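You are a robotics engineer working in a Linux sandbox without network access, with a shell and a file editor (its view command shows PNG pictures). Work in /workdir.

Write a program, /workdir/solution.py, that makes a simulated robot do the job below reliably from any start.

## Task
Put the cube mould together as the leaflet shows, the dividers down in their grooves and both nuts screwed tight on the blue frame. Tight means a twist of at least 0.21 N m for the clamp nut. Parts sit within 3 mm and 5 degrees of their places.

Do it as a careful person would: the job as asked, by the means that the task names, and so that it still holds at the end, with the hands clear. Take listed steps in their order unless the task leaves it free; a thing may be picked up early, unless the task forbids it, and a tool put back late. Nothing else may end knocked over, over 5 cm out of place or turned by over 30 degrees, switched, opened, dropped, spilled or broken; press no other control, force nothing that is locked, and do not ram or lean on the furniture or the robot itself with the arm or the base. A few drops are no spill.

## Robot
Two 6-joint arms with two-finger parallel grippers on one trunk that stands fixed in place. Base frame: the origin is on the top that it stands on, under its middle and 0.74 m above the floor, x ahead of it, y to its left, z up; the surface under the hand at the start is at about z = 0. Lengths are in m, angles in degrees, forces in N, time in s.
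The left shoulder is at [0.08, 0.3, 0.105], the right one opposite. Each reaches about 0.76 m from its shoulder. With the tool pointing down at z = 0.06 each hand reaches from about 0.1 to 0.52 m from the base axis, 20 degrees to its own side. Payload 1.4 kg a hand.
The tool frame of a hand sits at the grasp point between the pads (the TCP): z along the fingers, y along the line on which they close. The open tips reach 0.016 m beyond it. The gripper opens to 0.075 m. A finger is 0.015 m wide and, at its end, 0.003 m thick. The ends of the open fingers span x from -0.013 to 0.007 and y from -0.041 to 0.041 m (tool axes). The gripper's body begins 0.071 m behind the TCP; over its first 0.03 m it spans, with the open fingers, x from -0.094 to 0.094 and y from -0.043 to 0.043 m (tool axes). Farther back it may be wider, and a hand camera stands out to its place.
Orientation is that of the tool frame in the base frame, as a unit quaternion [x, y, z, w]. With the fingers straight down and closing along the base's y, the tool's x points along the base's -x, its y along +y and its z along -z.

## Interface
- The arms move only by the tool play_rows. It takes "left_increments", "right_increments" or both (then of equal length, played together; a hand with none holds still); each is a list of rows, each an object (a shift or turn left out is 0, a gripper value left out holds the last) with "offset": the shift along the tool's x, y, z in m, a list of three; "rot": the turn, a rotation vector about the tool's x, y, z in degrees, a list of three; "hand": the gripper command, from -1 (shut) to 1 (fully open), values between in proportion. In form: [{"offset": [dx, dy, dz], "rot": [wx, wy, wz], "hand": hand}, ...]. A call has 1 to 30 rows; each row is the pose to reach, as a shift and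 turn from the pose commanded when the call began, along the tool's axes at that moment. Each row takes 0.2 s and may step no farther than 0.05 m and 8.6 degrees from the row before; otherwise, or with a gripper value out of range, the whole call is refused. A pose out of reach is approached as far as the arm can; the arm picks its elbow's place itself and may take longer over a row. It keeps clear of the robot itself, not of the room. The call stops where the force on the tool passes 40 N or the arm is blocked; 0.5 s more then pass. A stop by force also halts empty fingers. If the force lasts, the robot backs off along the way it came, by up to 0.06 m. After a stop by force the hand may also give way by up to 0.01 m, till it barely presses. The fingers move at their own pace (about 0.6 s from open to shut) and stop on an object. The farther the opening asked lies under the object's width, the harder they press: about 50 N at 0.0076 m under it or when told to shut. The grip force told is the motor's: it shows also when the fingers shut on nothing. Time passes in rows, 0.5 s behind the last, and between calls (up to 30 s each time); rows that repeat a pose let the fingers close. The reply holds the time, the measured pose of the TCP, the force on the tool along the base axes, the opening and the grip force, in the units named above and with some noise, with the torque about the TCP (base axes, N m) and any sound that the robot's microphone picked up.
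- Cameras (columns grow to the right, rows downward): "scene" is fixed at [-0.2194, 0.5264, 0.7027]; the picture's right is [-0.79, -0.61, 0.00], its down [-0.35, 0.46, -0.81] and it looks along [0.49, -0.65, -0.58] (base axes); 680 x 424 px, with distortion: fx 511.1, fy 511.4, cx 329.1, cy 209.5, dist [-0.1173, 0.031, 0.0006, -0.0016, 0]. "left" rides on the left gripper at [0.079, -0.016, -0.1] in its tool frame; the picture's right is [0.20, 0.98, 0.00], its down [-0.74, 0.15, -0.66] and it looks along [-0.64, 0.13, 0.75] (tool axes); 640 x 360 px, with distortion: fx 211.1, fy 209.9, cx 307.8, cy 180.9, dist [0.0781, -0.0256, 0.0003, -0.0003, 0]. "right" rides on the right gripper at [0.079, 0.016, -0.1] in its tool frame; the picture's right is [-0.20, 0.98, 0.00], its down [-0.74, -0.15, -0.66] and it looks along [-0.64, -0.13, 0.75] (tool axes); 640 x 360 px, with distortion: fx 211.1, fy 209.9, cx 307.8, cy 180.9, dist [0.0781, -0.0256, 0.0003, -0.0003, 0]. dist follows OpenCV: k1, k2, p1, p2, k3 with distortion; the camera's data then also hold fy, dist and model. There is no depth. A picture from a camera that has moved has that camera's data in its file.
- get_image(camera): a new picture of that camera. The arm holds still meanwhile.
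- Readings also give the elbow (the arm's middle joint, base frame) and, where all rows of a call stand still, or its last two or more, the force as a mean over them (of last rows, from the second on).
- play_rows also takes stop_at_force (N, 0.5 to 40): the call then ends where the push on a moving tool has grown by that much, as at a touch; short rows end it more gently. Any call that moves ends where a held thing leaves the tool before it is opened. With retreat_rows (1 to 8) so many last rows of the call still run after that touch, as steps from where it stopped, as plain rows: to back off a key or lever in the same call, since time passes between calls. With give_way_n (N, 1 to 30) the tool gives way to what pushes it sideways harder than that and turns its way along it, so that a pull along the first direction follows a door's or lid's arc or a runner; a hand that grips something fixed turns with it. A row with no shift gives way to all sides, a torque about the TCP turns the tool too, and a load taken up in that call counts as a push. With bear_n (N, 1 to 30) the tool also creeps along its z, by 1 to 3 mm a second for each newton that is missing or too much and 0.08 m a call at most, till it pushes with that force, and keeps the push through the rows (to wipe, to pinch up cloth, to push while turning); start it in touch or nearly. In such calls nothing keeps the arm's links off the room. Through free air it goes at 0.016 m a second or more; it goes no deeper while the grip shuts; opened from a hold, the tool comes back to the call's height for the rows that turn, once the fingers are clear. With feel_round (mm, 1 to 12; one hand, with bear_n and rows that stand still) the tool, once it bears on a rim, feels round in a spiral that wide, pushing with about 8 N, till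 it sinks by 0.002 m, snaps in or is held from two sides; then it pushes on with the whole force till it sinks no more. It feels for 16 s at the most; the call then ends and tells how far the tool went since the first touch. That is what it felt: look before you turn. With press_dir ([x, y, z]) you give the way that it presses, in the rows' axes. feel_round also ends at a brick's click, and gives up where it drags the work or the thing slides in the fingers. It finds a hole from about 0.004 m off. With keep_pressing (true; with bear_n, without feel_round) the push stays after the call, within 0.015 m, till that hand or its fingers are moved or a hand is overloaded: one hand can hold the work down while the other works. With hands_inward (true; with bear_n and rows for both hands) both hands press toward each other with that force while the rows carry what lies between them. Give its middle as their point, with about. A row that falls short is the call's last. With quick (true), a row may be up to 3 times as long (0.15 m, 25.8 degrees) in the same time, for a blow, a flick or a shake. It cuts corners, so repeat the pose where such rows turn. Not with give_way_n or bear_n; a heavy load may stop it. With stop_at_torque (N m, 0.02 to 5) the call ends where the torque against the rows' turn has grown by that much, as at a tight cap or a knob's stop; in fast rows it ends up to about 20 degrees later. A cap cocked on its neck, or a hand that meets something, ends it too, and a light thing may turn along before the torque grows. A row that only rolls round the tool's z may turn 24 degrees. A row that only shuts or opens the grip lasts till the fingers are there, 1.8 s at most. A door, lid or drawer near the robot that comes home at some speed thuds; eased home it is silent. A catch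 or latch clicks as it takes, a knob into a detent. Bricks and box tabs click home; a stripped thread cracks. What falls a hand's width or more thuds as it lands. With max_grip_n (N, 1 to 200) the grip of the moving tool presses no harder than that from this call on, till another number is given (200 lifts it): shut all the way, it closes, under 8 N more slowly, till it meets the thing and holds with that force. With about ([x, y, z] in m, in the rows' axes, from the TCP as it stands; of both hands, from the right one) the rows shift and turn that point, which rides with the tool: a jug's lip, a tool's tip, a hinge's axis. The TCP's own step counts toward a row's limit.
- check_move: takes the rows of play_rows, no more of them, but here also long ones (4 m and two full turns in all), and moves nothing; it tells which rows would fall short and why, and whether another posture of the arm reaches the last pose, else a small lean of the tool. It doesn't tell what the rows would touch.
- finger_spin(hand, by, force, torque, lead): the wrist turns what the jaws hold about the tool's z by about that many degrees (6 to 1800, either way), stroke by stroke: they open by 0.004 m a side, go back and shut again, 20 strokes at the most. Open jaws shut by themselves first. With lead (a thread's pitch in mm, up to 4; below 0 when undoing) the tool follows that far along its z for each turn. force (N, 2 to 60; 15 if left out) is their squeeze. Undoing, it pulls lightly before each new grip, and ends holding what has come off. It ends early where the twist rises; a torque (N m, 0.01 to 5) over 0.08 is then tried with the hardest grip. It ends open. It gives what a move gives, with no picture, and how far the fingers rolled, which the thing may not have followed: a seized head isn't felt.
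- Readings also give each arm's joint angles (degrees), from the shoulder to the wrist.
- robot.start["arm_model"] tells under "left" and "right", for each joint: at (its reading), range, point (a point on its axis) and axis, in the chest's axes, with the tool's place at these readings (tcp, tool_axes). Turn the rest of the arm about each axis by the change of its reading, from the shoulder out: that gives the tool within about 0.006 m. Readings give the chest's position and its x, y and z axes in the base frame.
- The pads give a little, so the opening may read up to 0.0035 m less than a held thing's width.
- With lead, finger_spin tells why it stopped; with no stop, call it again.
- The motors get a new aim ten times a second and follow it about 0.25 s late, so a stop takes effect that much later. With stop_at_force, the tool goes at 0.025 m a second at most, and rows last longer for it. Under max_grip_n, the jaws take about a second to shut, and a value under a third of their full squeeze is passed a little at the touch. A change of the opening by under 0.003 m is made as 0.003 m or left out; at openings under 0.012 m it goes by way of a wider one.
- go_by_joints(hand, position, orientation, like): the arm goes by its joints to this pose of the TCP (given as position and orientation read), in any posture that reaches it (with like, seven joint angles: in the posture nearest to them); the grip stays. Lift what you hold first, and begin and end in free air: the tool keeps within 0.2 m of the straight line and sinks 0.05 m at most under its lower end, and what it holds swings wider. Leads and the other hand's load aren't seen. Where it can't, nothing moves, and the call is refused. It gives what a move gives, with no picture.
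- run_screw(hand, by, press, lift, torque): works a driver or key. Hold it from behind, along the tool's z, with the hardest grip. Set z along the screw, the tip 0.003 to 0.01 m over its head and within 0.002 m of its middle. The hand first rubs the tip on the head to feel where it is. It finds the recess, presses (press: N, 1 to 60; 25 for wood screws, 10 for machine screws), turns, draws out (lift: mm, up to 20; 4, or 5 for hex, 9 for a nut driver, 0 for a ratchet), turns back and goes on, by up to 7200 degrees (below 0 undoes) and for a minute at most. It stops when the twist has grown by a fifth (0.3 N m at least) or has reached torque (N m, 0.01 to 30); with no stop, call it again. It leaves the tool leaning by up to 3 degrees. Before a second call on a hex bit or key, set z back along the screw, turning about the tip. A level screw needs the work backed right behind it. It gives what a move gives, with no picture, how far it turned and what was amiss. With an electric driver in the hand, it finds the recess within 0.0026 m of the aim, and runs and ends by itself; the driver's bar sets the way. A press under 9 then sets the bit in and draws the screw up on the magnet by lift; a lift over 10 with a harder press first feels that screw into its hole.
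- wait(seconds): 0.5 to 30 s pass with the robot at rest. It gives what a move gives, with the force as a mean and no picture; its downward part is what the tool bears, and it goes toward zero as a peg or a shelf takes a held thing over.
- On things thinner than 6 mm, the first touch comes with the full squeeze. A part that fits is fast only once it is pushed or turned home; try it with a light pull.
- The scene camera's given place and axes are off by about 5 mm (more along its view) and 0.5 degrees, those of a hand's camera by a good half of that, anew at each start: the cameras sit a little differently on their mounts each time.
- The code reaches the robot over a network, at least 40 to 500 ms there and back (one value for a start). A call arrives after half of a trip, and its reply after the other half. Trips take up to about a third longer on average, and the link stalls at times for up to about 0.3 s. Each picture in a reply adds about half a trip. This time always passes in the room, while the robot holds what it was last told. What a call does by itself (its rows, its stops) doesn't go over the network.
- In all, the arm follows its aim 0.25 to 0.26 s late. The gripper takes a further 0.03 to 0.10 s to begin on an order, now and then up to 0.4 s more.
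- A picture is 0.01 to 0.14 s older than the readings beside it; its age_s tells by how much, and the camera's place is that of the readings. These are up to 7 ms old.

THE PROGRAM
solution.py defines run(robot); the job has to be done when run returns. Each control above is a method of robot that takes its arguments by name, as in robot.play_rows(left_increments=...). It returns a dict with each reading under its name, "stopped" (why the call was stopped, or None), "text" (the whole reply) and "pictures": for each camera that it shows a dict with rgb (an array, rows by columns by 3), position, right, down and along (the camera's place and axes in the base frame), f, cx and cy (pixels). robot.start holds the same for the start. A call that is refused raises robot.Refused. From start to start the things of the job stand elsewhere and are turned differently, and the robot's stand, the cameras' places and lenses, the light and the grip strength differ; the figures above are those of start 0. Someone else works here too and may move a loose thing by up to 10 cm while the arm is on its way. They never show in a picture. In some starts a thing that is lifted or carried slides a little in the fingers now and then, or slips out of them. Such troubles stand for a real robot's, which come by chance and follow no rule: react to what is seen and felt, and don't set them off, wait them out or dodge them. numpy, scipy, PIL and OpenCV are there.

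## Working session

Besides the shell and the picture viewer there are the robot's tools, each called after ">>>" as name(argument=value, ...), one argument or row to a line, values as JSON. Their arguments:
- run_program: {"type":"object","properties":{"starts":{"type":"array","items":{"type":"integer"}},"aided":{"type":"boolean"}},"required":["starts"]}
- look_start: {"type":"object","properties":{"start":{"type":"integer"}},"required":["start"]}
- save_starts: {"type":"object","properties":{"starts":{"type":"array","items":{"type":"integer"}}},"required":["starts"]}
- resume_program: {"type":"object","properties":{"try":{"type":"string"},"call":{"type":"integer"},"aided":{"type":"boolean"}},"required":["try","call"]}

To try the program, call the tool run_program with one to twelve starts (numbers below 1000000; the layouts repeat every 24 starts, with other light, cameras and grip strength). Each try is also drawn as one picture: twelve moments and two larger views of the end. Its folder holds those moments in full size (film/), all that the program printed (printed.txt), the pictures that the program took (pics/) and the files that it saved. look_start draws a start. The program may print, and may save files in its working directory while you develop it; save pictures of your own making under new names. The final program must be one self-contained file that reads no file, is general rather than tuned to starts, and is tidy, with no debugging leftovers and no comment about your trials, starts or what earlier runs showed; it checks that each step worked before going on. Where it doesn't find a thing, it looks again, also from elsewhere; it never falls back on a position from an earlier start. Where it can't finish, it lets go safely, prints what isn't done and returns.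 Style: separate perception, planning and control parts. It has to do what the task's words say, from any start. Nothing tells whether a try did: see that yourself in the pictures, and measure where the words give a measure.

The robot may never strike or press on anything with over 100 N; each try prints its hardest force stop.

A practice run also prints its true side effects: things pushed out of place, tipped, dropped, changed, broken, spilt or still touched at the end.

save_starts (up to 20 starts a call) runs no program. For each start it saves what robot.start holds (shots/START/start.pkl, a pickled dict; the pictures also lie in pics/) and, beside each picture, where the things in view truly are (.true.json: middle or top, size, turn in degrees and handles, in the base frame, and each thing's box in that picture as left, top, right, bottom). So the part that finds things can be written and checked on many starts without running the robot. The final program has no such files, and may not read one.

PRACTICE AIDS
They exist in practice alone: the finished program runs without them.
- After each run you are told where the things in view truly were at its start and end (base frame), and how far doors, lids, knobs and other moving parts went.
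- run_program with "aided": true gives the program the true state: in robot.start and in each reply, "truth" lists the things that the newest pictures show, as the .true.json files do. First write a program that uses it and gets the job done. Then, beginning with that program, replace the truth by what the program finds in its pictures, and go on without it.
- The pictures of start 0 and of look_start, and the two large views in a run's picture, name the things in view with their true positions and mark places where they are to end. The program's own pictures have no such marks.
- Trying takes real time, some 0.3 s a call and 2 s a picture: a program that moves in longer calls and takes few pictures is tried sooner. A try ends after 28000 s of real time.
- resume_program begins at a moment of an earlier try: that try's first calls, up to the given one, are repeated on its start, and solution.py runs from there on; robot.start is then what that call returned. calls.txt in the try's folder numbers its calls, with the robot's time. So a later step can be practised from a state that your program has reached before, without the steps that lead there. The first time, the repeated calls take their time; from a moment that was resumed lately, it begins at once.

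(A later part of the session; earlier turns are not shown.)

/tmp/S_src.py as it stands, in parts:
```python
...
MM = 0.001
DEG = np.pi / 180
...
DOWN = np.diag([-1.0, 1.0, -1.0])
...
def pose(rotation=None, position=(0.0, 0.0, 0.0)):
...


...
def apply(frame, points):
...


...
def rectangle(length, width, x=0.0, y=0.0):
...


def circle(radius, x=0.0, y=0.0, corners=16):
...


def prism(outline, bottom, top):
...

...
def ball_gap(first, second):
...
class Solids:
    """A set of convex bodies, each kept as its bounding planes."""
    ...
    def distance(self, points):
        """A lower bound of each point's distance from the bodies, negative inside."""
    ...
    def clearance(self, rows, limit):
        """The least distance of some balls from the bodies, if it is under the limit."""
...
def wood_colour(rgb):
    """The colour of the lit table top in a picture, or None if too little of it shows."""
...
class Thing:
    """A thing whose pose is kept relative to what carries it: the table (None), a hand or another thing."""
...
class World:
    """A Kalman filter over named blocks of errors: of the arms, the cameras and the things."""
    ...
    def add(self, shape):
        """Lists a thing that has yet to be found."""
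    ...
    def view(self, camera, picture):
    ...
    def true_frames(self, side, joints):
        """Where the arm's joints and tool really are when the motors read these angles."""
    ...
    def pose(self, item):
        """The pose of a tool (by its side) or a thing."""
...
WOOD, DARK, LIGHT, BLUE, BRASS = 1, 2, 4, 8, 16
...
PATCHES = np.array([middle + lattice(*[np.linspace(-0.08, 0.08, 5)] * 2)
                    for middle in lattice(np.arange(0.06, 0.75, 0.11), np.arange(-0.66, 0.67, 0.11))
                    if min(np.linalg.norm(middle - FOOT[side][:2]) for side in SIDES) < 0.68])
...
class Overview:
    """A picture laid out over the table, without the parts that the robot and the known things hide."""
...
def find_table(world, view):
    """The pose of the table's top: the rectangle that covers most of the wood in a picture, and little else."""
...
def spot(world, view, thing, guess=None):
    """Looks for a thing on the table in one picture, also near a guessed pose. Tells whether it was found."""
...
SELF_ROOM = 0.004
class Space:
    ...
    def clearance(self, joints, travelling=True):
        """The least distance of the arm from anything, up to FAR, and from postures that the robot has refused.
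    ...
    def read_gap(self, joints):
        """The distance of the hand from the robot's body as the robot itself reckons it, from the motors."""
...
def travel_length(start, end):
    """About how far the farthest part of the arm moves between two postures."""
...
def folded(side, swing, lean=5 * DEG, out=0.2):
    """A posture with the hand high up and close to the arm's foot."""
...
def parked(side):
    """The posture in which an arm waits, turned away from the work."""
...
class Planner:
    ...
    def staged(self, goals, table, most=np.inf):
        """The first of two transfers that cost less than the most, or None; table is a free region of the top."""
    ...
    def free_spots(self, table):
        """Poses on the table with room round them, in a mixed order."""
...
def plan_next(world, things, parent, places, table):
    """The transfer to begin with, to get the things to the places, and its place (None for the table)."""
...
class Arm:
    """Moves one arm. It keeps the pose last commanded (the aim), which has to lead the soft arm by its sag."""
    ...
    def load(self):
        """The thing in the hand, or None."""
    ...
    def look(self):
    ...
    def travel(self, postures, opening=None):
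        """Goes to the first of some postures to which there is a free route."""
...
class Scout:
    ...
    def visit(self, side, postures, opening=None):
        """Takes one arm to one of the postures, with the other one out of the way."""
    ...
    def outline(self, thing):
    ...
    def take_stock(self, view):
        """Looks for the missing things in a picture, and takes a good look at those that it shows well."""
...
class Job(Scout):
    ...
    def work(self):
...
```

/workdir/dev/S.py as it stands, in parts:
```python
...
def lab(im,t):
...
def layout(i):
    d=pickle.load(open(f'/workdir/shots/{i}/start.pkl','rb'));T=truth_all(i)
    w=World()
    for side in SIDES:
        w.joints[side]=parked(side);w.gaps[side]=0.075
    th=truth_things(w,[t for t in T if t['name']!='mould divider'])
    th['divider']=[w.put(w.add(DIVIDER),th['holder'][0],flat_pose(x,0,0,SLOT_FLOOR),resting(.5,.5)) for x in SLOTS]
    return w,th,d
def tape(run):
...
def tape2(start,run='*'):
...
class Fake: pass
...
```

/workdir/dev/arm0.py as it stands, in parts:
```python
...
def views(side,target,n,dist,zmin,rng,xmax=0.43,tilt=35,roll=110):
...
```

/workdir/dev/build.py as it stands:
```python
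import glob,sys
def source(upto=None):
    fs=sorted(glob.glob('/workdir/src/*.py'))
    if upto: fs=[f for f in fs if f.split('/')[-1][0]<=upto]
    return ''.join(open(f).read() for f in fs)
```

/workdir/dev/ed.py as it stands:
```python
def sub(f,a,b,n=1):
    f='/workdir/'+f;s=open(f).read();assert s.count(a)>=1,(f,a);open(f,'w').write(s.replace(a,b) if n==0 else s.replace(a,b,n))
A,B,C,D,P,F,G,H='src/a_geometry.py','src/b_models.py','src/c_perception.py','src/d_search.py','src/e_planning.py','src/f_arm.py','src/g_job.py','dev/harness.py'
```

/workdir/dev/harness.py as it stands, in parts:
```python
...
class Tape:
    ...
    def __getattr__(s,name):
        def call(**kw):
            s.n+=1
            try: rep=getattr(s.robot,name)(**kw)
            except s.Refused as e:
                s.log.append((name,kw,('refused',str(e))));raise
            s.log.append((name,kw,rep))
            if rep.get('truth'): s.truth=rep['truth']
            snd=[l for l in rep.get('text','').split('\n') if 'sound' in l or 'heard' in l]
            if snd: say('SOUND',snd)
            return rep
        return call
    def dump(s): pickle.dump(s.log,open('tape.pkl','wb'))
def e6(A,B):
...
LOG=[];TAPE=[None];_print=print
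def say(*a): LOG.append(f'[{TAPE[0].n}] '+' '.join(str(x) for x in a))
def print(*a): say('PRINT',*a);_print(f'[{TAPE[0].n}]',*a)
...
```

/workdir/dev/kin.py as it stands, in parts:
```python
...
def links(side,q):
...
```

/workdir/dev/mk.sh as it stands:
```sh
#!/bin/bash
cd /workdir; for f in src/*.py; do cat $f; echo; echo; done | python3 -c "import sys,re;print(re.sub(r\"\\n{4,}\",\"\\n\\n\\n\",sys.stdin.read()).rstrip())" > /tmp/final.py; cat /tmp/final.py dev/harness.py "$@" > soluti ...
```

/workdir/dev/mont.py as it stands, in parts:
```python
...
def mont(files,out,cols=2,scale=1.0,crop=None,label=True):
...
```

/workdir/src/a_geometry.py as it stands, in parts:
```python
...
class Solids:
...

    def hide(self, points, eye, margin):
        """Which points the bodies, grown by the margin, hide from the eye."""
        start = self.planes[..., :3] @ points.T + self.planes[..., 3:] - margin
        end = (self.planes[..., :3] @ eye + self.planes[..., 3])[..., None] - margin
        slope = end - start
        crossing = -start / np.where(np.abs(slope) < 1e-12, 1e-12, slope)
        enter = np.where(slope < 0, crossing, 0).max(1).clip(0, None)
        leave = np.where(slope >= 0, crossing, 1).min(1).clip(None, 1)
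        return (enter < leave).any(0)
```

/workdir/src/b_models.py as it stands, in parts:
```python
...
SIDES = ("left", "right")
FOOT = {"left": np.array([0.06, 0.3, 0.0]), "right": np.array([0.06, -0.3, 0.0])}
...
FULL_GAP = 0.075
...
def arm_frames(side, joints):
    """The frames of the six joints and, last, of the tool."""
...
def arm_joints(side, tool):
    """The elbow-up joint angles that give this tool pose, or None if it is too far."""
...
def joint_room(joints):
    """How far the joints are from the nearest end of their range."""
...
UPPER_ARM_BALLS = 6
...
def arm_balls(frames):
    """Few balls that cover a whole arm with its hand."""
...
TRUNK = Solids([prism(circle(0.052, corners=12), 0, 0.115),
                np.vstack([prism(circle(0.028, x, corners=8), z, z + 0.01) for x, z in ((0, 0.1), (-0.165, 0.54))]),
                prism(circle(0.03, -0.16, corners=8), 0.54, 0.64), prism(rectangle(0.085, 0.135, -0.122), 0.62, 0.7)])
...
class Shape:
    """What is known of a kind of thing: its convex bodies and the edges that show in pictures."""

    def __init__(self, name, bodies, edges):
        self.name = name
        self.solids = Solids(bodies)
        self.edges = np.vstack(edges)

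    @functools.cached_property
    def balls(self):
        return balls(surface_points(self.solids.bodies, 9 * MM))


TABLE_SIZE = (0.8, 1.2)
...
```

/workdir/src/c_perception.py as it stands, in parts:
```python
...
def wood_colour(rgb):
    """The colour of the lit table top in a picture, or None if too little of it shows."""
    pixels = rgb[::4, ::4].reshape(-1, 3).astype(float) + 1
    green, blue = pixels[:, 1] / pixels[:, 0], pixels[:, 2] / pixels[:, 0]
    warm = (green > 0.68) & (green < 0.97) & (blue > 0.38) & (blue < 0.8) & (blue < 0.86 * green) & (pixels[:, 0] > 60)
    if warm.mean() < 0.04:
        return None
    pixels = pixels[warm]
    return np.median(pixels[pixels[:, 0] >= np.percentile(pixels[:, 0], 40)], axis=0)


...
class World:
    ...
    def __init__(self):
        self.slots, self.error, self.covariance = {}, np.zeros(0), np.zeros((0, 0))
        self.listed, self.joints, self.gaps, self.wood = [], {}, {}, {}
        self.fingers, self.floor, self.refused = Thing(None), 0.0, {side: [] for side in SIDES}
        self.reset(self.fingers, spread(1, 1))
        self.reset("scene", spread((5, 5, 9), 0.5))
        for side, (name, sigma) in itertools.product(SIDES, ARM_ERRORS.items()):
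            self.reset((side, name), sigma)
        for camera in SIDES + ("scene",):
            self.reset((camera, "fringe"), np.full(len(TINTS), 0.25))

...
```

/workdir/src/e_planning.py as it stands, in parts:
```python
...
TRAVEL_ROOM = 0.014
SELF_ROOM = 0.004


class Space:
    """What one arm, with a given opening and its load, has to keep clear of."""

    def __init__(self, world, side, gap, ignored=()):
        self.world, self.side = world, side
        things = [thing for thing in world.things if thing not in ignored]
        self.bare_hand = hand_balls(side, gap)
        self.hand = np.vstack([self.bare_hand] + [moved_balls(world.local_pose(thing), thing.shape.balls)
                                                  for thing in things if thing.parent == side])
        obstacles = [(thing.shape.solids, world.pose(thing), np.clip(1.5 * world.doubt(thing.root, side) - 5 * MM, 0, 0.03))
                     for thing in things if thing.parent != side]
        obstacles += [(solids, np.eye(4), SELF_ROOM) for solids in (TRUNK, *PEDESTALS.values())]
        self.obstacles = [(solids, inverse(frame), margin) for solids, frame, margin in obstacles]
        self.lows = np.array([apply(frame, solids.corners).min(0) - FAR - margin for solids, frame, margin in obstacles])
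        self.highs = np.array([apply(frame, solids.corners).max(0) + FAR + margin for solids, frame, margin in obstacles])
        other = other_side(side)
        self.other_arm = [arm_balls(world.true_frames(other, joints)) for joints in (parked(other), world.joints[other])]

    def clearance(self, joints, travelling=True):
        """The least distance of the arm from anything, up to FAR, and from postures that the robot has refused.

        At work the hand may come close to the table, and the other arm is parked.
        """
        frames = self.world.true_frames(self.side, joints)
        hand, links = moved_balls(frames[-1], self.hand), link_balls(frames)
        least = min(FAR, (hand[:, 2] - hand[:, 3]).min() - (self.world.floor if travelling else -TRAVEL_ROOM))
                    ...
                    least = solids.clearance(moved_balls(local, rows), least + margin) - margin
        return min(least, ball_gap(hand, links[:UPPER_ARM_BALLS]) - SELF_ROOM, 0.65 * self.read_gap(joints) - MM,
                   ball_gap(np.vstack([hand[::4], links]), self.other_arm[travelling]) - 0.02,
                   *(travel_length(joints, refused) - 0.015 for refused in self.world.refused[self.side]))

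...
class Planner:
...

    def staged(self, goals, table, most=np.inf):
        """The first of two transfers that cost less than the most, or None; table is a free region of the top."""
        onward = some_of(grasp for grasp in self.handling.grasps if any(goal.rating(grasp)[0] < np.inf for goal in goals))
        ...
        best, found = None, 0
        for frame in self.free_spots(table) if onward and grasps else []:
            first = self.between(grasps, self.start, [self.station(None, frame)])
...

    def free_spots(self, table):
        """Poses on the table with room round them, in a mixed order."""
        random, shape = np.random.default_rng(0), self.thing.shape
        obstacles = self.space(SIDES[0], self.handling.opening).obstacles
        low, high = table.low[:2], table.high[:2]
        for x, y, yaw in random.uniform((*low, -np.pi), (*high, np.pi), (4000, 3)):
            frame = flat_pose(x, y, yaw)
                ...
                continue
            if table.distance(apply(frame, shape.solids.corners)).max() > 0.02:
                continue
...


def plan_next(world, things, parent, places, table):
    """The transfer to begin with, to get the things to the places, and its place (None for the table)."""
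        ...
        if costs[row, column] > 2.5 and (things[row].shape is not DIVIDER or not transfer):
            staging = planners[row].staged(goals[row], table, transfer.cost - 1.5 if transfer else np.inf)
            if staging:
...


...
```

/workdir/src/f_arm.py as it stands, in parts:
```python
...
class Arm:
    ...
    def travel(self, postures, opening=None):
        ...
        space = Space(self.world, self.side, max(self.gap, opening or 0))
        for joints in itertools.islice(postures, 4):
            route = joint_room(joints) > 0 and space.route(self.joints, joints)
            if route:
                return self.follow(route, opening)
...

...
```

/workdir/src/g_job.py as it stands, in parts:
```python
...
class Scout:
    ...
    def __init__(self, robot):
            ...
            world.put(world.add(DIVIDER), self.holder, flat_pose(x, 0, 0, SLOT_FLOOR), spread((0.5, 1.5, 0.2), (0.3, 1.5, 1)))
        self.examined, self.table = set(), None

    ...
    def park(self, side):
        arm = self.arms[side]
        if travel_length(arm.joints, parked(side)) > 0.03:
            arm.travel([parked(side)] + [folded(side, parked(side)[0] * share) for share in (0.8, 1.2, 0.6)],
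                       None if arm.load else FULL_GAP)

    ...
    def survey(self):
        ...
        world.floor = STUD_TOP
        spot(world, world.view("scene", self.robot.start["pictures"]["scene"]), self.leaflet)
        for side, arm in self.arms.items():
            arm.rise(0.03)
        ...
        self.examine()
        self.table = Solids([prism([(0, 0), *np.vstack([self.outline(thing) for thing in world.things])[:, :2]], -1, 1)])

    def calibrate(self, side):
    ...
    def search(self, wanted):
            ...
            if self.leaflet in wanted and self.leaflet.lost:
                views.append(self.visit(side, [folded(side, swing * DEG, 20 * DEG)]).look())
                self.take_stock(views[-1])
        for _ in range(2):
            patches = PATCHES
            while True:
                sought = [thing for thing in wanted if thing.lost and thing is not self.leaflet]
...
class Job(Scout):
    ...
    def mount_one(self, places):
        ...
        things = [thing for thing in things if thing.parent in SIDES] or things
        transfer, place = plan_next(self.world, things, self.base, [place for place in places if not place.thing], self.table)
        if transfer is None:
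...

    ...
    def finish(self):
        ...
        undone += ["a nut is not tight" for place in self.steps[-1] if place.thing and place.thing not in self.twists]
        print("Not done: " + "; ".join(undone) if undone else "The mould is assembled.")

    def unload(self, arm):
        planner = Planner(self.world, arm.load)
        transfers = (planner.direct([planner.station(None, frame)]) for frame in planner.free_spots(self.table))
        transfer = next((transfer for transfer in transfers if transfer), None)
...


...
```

```bash
cd /workdir && export OMP_NUM_THREADS=1; python3 - <<'E'
import sys;sys.path.insert(0,'/workdir/dev')
from S import *
ims=[]
for s in(53,58,54):
    st=tape2(s)[0][2];R=Fake();R.start=st;w=World();arms={d:Arm(R,w,d) for d in SIDES};v=w.view('scene',st['pictures']['scene']);o=Overview(w,v)
    print(s,wood_colour(st['pictures']['scene']['rgb']))
    col=np.zeros((17,3),np.uint8);col[WOOD]=(60,140,200);col[LIGHT]=255;col[BLUE]=(255,0,0);col[BRASS]=(0,255,255);col[DARK]=40
    ims+=[lab(np.ascontiguousarray(st['pictures']['scene']['rgb'][:,:,::-1]),s),col[o.kinds]]
mont([cv2.resize(i,None,fx=.7,fy=.7) for i in ims],'pics/m.png',2)
E
```

```text
53 [164. 134.  98.]
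58 [148. 125.  92.]
54 [142. 122.  87.]
```

View /workdir/pics/m.png

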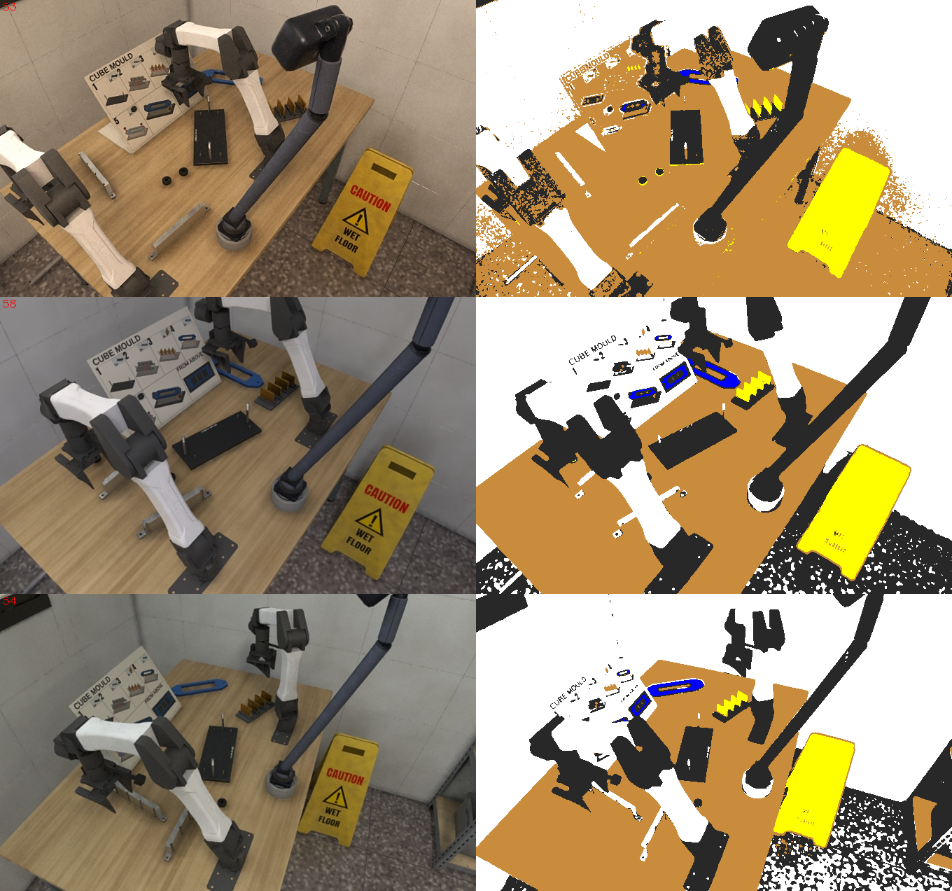

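```bash
cd /workdir && export OMP_NUM_THREADS=1; python3 - <<'E'
import sys;sys.path.insert(0,'/workdir/dev')
from S import *
st=tape2(58)[0][2];R=Fake();R.start=st;w=World();arms={d:Arm(R,w,d) for d in SIDES};v=w.view('scene',st['pictures']['scene']);o=Overview(w,v)
print(o.clear.mean(),v.told[:3,3],TRUNK.distance(v.told[None,:3,3]))
for f in sorted(glob.glob('runs/0[12][0-9]_*/tape.pkl')):
    if f[5:8] in('017','018','021','014'):
        st=pickle.load(open(f,'rb'))[0][2];p=np.array(st['pictures']['scene']['position']);d=TRUNK.distance(p[None])[0]
        if d<0.3: print(f[5:17],p,round(d,3))
def wc2(rgb):
    pixels = rgb[::4, ::4].reshape(-1, 3).astype(float) + 1
    green, blue = pixels[:, 1] / pixels[:, 0], pixels[:, 2] / pixels[:, 0]
    warm = (green > 0.68) & (green < 0.97) & (blue > 0.38) & (blue < 0.8) & (blue < 0.86 * green) & (pixels[:, 0] > 60)
    if warm.mean() < 0.04: return None
    pixels = pixels[warm&(blue<np.percentile(blue[warm],20)+0.06)]
    return np.median(pixels[pixels[:, 0] >= np.percentile(pixels[:, 0], 40)], axis=0)
for s in list(range(48,60))+list(range(72,84)):
    L=tape2(s);out=[]
    for cam in('scene','left','right'):
        P=[e[2]['pictures'][cam]['rgb'] for e in L if isinstance(e[2],dict) and cam in (e[2].get('pictures') or {})][:40]
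        for f in(wood_colour,wc2):
            b=[c[2]/c[0] for c in map(f,P) if c is not None];out.append(f'{np.median(b):.2f}-{np.median(b)-min(b):.2f}+{max(b)-np.median(b):.2f}' if cam!='scene' else f'{b[0]:.2f}')
    if s==53 or any(float(x.split('+')[1])>0.04 for x in out[2:]) or abs(float(out[0])-float(out[1]))>.015: print(s,*out)
E
```

```text
0.7050027 [-0.1886  0.5308  0.8233] [0.4633]
014_start37/ [-0.1908 -0.0683  0.9873] 0.287
021_start74/ [-0.4456  0.1947  0.8   ] 0.281
021_start75/ [-0.3225  0.3365  0.9521] 0.269
52 0.61 0.60 0.64-0.01+0.02 0.63-0.01+0.01 0.64-0.01+0.12 0.64-0.02+0.02
53 0.60 0.51 0.58-0.01+0.06 0.57-0.01+0.02 0.60-0.03+0.10 0.57-0.02+0.01
54 0.61 0.62 0.56-0.01+0.07 0.55-0.01+0.02 0.62-0.01+0.01 0.62-0.02+0.01
numpy/_core/fromnumeric.py:3860: RuntimeWarning: Mean of empty slice.
  return _methods._mean(a, axis=axis, dtype=dtype,
numpy/_core/_methods.py:144: RuntimeWarning: invalid value encountered in scalar divide
  ret = ret.dtype.type(ret / rcount)
Traceback (most recent call last):
  File "<stdin>", line 21, in <module>
ValueError: min() iterable argument is empty
```

```bash
cd /workdir && export OMP_NUM_THREADS=1; python3 - <<'E'
import sys;sys.path.insert(0,'/workdir/dev')
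from ed import *
sub(C,'''    pixels = pixels[warm]
''','''    pixels = pixels[warm & (blue < np.percentile(blue[warm], 20) + 0.06)]
''')
from S import *
st=tape2(34)[0][2];R=Fake();R.start=st;w=World();arms={d:Arm(R,w,d) for d in SIDES};v=w.view('scene',st['pictures']['scene']);o=Overview(w,v)
print(o.clear.mean(),v.told[:3,3],TRUNK.distance(v.told[None,:3,3]),w.wood,(o.kinds==WOOD).mean())
col=np.zeros((17,3),np.uint8);col[WOOD]=(60,140,200);col[LIGHT]=255;col[BLUE]=(255,0,0);col[BRASS]=(0,255,255);col[DARK]=40
mont([np.ascontiguousarray(st['pictures']['scene']['rgb'][:,:,::-1]),(col[o.kinds]*(0.3+0.7*o.clear[...,None])).astype(np.uint8)],'pics/m.png',2)
E
```

```text
0.0 [-0.0862 -0.0067  0.6315] [-0.0067] {'scene': array([151., 125.,  87.])} 0.4554592119866815
```

View /workdir/pics/m.png

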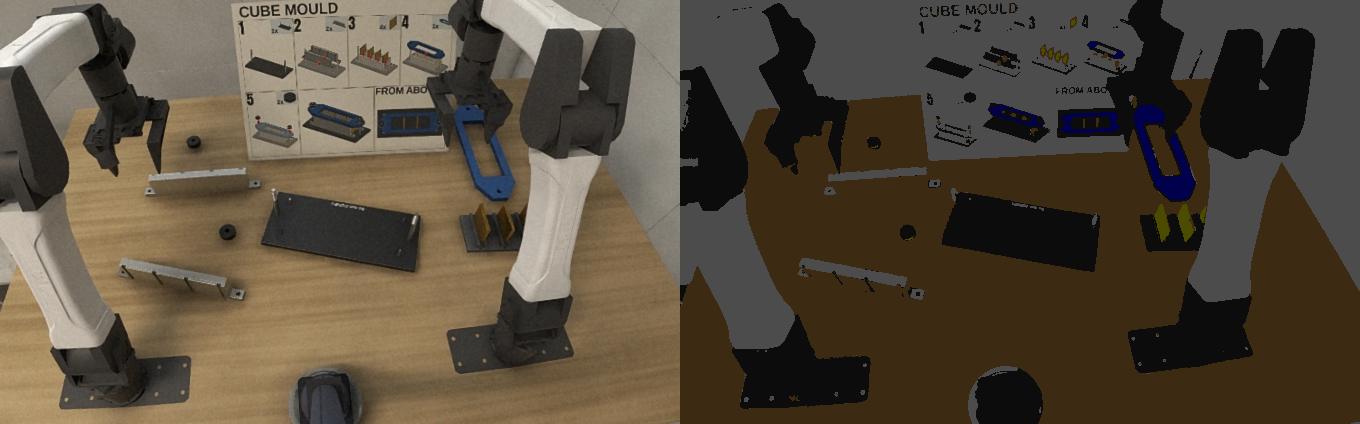

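```bash
cd /workdir && export OMP_NUM_THREADS=1; python3 - <<'E'
import sys;sys.path.insert(0,'/workdir/dev')
from ed import *
sub(A,'''        """Which points the bodies, grown by the margin, hide from the eye."""''','''        """Which points the bodies, grown by the margin, hide from an eye outside of them."""''')
sub(A,'return (enter < leave).any(0)','return ((enter < leave) & (end.max(1) > 0)).any(0)')
sub(A,'''    def hide(self, points, eye, margin):''','''    def depth(self, rows):
        """How far some balls lie inside the bodies, at the least."""
        return -(self.distance(rows[:, :3]) + rows[:, 3]).max()

    def hide(self, points, eye, margin):''')
sub(C,'''        self.fingers, self.floor, self.refused = Thing(None), 0.0, {side: [] for side in SIDES}
''','''        self.fingers = Thing(None)
        self.table, self.room, self.floor = None, None, 0.0
        self.parking, self.refused = {}, {side: [] for side in SIDES}
''')
sub(P,'SELF_ROOM = 0.004\n','SELF_ROOM = 0.004\nOVERHANG = 0.09\n')
sub(P,'''class Space:''','''def map_room(world, top):
    """Notes the table and the room that counts as free: a little beyond the table, and where the arms now are."""
    world.table = Solids([apply(top, prism(rectangle(*TABLE_SIZE), -1, 2))])
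    outlines = [apply(top, prism(rectangle(*np.add(TABLE_SIZE, 2 * OVERHANG)), 0, 0))[:, :2]]
    outlines += [circle(radius + 0.04, x, y, 8) for side in SIDES
                 for x, y, _, radius in arm_balls(arm_frames(side, world.joints[side]))]
    world.room = Solids([prism(np.vstack(outlines), -1, 2)])
    world.parking = {side: parking_postures(world, side) for side in SIDES}


class Space:''')
sub(P,'''        self.other_arm = [arm_balls(world.true_frames(other, joints)) for joints in (parked(other), world.joints[other])]
''','''        self.other_arm = [arm_balls(world.true_frames(other, joints))
                          for joints in (world.parking[other][0], world.joints[other])]
''')
sub(P,'''        return min(least, ball_gap(hand, links[:UPPER_ARM_BALLS]) - SELF_ROOM, 0.65 * self.read_gap(joints) - MM,
                   ball_gap(np.vstack([hand[::4], links]), self.other_arm[travelling]) - 0.02,
''','''        coarse = np.vstack([hand[::4], links])
        return min(least, ball_gap(hand, links[:UPPER_ARM_BALLS]) - SELF_ROOM, 0.65 * self.read_gap(joints) - MM,
                   ball_gap(coarse, self.other_arm[travelling]) - 0.02, self.world.room.depth(coarse),
''')
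s=open('/workdir/'+P).read()
a=s.index('@functools.cache\ndef parked');b=s.index('# =====',a)
s=s[:a]+'''def parking_postures(world, side):
    """The postures in which an arm may wait, first those that are turned farthest from the work."""
    outward = np.sign(FOOT[side][1]) * DEG
    postures = [folded(side, 85 * outward, out=0.26)] + [folded(side, swing * outward) for swing in range(75, 0, -10)]
    return [joints for joints in postures if world.room.depth(arm_balls(arm_frames(side, joints))) > 0.005] + [folded(side, 0)]


'''+s[b:]
open('/workdir/'+P,'w').write(s)
sub(P,'''    def staged(self, goals, table, most=np.inf):
        """The first of two transfers that cost less than the most, or None; table is a free region of the top."""''','''    def staged(self, goals, most=np.inf):
        """The first of two transfers that cost less than the most, or None."""''')
sub(P,'self.free_spots(table) if','self.free_spots() if')
sub(P,'''    def free_spots(self, table):
        """Poses on the table with room round them, in a mixed order."""
        random, shape = np.random.default_rng(0), self.thing.shape''','''    def free_spots(self):
        """Poses on the table with room round them, in a mixed order."""
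        random, shape, table = np.random.default_rng(0), self.thing.shape, self.world.table''')
sub(P,'if table.distance(apply(frame, shape.solids.corners)).max() > 0.02:','if table.depth(balls(apply(frame, shape.solids.corners))) < 0.08:')
sub(P,'(4000, 3))','(8000, 3))')
sub(P,'def plan_next(world, things, parent, places, table):','def plan_next(world, things, parent, places):')
sub(P,'staged(goals[row], table, transfer','staged(goals[row], transfer')
sub(F,'''        for joints in itertools.islice(postures, 4):
            route = joint_room(joints) > 0 and space.route(self.joints, joints)
            if route:''','''        postures = (joints for joints in postures if joint_room(joints) > 0 and space.clearance(joints) > -3 * MM)
        for joints in itertools.islice(postures, 4):
            route = space.route(self.joints, joints)
            if route:''')
sub(G,'self.examined, self.table = set(), None','self.examined = set()')
sub(G,'''        if travel_length(arm.joints, parked(side)) > 0.03:
            arm.travel([parked(side)] + [folded(side, parked(side)[0] * share) for share in (0.8, 1.2, 0.6)],
                       None if arm.load else FULL_GAP)''','''        if travel_length(arm.joints, self.world.parking[side][0]) > 0.03:
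            arm.travel(self.world.parking[side], None if arm.load else FULL_GAP)''')
sub(G,'''        spot(world, world.view("scene", self.robot.start["pictures"]["scene"]), self.leaflet)
''','''        view = world.view("scene", self.robot.start["pictures"]["scene"])
        spot(world, view, self.leaflet)
        map_room(world, find_table(world, view))
''')
sub(G,'''        self.table = Solids([prism([(0, 0), *np.vstack([self.outline(thing) for thing in world.things])[:, :2]], -1, 1)])
''','')
sub(G,'''                views.append(self.visit(side, [folded(side, swing * DEG, 20 * DEG)]).look())
                self.take_stock(views[-1])''','''                with contextlib.suppress(NoRoute):
                    views.append(self.visit(side, [folded(side, swing * DEG, 20 * DEG)]).look())
                    self.take_stock(views[-1])''')
sub(G,'patches = PATCHES\n','patches = PATCHES[world.table.distance(balls(PATCHES.mean(1))) < -0.02]\n')
sub(G,'if not place.thing], self.table)','if not place.thing])')
sub(G,'planner.free_spots(self.table)','planner.free_spots()')
sub('dev/S.py','''        w.joints[side]=parked(side);w.gaps[side]=0.075
''','''        w.joints[side]=arm_joints(side,pose(DOWN,FOOT[side]+(.338,0,.11)));w.gaps[side]=0.075
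    map_room(w,pickle.load(open('/workdir/dev/tables.pkl','rb'))[i%24])
    for side in SIDES: w.joints[side]=w.parking[side][0]
''')
sub(H,"if snd: say('SOUND',snd)","""if snd: say('SOUND',snd)
            ln=[l for l in rep.get('text','').split('\\n') if 'leant' in l or 'ramm' in l]
            if ln and not getattr(LOG,'x',0) and sum('LEANT' in l for l in LOG)<3: print('LEANT',ln[0])""")
E
python3 /tmp/tab.py | awk '{printf "%s | ", $0} NR%2==0 {print ""}'; cp /tmp/tables.pkl dev/;  dev/mk.sh && (python3 dev/mock.py 0 1 2 3 4 5 6 7 8 9 10 11 > /tmp/m1.txt 2>&1 & python3 dev/mock.py 12 13 14 15 16 17 18 19 20 21 22 23 > /tmp/m2.txt 2>&1; wait; cat /tmp/m1.txt /tmp/m2.txt | grep -v rows | sed 's/The mould is assembled./ok/' | cut -c1-100 | uniq -f1 | tr '\n' ' ')
```

```text
0 (0.30,-0.23,1) (0.31,-0.25,0) (0.32,-0.23,0) (0.30,-0.25,0) | 1 (0.28,-0.24,-1) (0.30,-0.22,0) (0.32,-0.25,0) (0.30,-0.23,1) | 
2 (0.32,0.19,-44) (0.31,0.16,-46)* (0.33,0.17,-45)* (0.33,0.18,-45) | 3 (0.30,-0.24,1) (0.31,-0.24,0) (0.29,-0.24,1) (0.31,-0.23,0)* | 
4 (0.30,-0.17,-1)* (0.29,-0.14,-1)* (0.30,-0.16,0) (0.32,-0.15,0) | 5 (0.30,-0.24,0) (0.32,-0.24,0) (0.28,-0.24,1) (0.30,-0.24,0) | 
6 (0.30,-0.05,0) (0.32,-0.04,1) (0.30,-0.01,-1)* (0.31,-0.05,0) | 7 (0.30,-0.05,0) (0.32,-0.06,0) (0.31,-0.04,1) (0.31,-0.05,0) | 
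8 (0.30,0.06,0)* (0.29,0.07,0)* (0.30,0.07,1)* (0.30,0.07,0)* | 9 (0.24,0.00,0) (0.26,0.00,0) (0.25,0.00,0) (0.25,0.00,0) | 
10 (0.31,-0.05,0)* (0.31,-0.05,1) (0.32,-0.06,0) (0.33,-0.04,1) | 11 (0.29,-0.15,0)* (0.30,-0.14,0) (0.31,-0.14,0) (0.31,-0.16,-1) | 
12 (0.31,-0.27,0)* (0.32,-0.25,0)* (0.29,-0.22,0) | 13 (0.33,-0.17,45) (0.31,-0.18,45) (0.33,-0.17,44) | 
14 (0.31,-0.05,0) (0.30,-0.03,0)* (0.30,-0.06,0) | 15 (0.31,-0.04,0) (0.31,-0.06,0) (0.31,-0.06,0) | 
16 (0.31,-0.04,0) (0.31,-0.05,0) (0.31,-0.06,0) | 17 (0.32,-0.04,0) (0.31,-0.05,0) (0.32,-0.04,0) | 
18 (0.30,-0.15,1) (0.31,-0.16,-1) (0.31,-0.14,-1)* | 19 (0.29,-0.25,0) (0.31,-0.25,0) (0.29,-0.25,0) | 
20 (0.25,-0.05,0) (0.26,-0.04,0) (0.26,-0.04,1)* | 21 (0.30,-0.15,0) (0.30,-0.14,0)* (0.30,-0.15,1) | 
22 (0.30,-0.16,-1) (0.31,-0.15,0) (0.29,-0.15,0) | 23 (0.30,-0.11,0) (0.31,-0.09,0) (0.30,-0.10,1) | 
81 beyond right edge 0.1568257704977054 far -0.4099471385090691 | 74 beyond right edge 0.1605977182236864 far 0.08032943360870276 | 
74 beyond right edge 0.16027857529607514 far 0.06666552057815861 | 0: [519] ok 1: [524] ok 2: [533] ok 3: [553] ok 4: [516] ok 5: [523] ok 6: [509] ok 7: [513] ok 8: [520] ok 9: [515] ok 10: [514] ok 11: [517] ok 12: [522] ok 13: [510] ok 14: [532] ok 15: [518] ok 16: [516] ok 17: [512] ok 18: [515] ok 19: [546] ok 20: [517] ok 21: [532] ok 22: [507] ok 23: [534] ok 
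```

```bash
cd /workdir; ls; wc -l src/*.py dev/*.py; cat dev/mk.sh; cat dev/harness.py
```

```text
dev
pics
runs
shots
solution.py
src
start0
tools_show.py
   202 src/a_geometry.py
   280 src/b_models.py
   356 src/c_perception.py
   240 src/d_search.py
   376 src/e_planning.py
   185 src/f_arm.py
   553 src/g_job.py
   101 dev/S.py
    55 dev/arm0.py
     5 dev/build.py
    18 dev/dumpfits.py
     8 dev/dv.py
     3 dev/ed.py
    75 dev/edge.py
    62 dev/errfit.py
    13 dev/errmodel.py
   154 dev/exp1.py
   174 dev/exp2.py
   201 dev/exp3.py
   162 dev/exp4.py
   214 dev/exp5.py
   231 dev/exp6.py
    47 dev/fingerfit.py
    31 dev/geo1.py
    67 dev/harness.py
    48 dev/kin.py
    45 dev/kin0.py
    33 dev/lib0.py
    48 dev/mock.py
    16 dev/mont.py
    54 dev/rp.py
  4057 total
#!/bin/bash
cd /workdir; for f in src/*.py; do cat $f; echo; echo; done | python3 -c "import sys,re;print(re.sub(r\"\\n{4,}\",\"\\n\\n\\n\",sys.stdin.read()).rstrip())" > /tmp/final.py; cat /tmp/final.py dev/harness.py "$@" > solution.py; python3 -c "import ast;ast.parse(open('solution.py').read())"

# ---- development only ----
import pickle, time, traceback, zlib
np.set_printoptions(precision=2,suppress=True,linewidth=200)
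class Tape:
    def __init__(s,robot):
        s.robot=robot;s.Refused=robot.Refused;s.start=robot.start;s.log=[('start',{},robot.start)];s.truth=robot.start.get('truth');s.n=0
    def __getattr__(s,name):
        def call(**kw):
            s.n+=1
            try: rep=getattr(s.robot,name)(**kw)
            except s.Refused as e:
                s.log.append((name,kw,('refused',str(e))));raise
            s.log.append((name,kw,rep))
            if rep.get('truth'): s.truth=rep['truth']
            snd=[l for l in rep.get('text','').split('\n') if 'sound' in l or 'heard' in l]
            if snd: say('SOUND',snd)
            ln=[l for l in rep.get('text','').split('\n') if 'leant' in l or 'ramm' in l]
            if ln and not getattr(LOG,'x',0) and sum('LEANT' in l for l in LOG)<3: print('LEANT',ln[0])
            return rep
        return call
    def dump(s): pickle.dump(s.log,open('tape.pkl','wb'))
def e6(A,B):
    d=inverse(B)@A;return np.r_[d[:3,3]/MM,turn_of(d)/DEG].round(1)
LOG=[];TAPE=[None];_print=print
def say(*a): LOG.append(f'[{TAPE[0].n}] '+' '.join(str(x) for x in a))
def print(*a): say('PRINT',*a);_print(f'[{TAPE[0].n}]',*a)
def wrapm(cls,name,before=None,after=None):
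    f=getattr(cls,name)
    def g(s,*a,**k):
        if before: say(name,before(s,*a,**k))
        r=f(s,*a,**k)
        if after: say(' ',name,after(s,r,*a,**k))
        return r
    setattr(cls,name,g)
def P3(F): return f'({F[0,3]:.3f},{F[1,3]:.3f},{F[2,3]:.3f},{yaw_of(F)/DEG:.0f})'
def ms(M): return ' '.join(f'{m.thing.shape.name}:{m.agreeing.sum()}/{len(m.edges)}' for m in M)
_spot=spot
def spot(w,v,t,guess=None):
    r=_spot(w,v,t,guess)
    if r or guess is not None: say('  spot',v.camera,t.shape.name,r and P3(w.pose(t)),r and ms([w.last.get(t)] if w.last.get(t) else []),'' if guess is None or not r else e6(w.pose(t),guess))
    return r
World.last={}
_obs=World.observe
def obs(s,v,things,widest=12):
    M=_obs(s,v,things,widest);s.lastM=M;return M
World.observe=obs
wrapm(Scout,'check_base',None,lambda s,r,v,others=(),widest=12:ms(s.world.lastM)+' '+' '.join(str(np.r_[s.world.value(t)[:3]/MM,s.world.value(t)[3:]/DEG].round(1)) for t in others))
_fl=fit_load
def fit_load(w,v,t,sigma):
    r=_fl(w,v,t,sigma);say('  load',r,ms(w.lastM),np.r_[w.value(t)[:3]/MM,w.value(t)[3:]/DEG][[0,2,4]].round(1));return r
wrapm(Scout,'search',lambda s,w:[t.shape.name for t in w],lambda s,r,w:[t.shape.name for t in s.missing])
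wrapm(Scout,'calibrate',None,lambda s,r,side:(side,(s.world.value((side,'zero'))/DEG).round(1)))
wrapm(Job,'take_up',lambda s,a,t:f'{t.thing.shape.name} {a.side} lean {tilt_of(t.grasp.tool)/DEG:.0f} at {t.grasp.tool[:3,3]/MM} cost {t.cost:.1f} -> {"base" if t.goal.parent else "table"} {P3(t.goal.local)}',lambda s,r,a,t:f'gap {a.gap} sag {a.sag[:3]/MM} F {a.force} M {a.moment}')
wrapm(Job,'work_in',None,lambda s,r,a,entry,feet,level,*x:f'{r} depth {s.depths(a,feet,level)/MM} miss {e6(s.world.pose(a.load),entry)} F {a.force}')
wrapm(Job,'press_down',None,lambda s,r,a,f:f'miss {e6(s.world.pose(a.load),f)} F {a.force}')
wrapm(Job,'put_in',None,lambda s,r,a,p,v:f'{p.shape.name} {e6(s.world.local_pose(p.thing),p.local@v)}')
wrapm(Job,'reach_for',None,lambda s,r,n:f'{r[0].side} span {4*len(r[1])-4} lean {tilt_of(r[1][0])/DEG:.0f}')
wrapm(Job,'run_down',None,lambda s,r,n,g:r)
wrapm(Job,'tighten',None,lambda s,r,n:(r,s.twists.get(n)))
_run=run
def run(robot):
    TAPE[0]=robot=Tape(robot);t0=time.process_time()
    try: _run(robot)
    except Exception: print(traceback.format_exc()[-700:])
    finally:
        say('cpu',round(time.process_time()-t0));open('log.txt','w').write('\n'.join(LOG)+'\n');robot.dump()
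```

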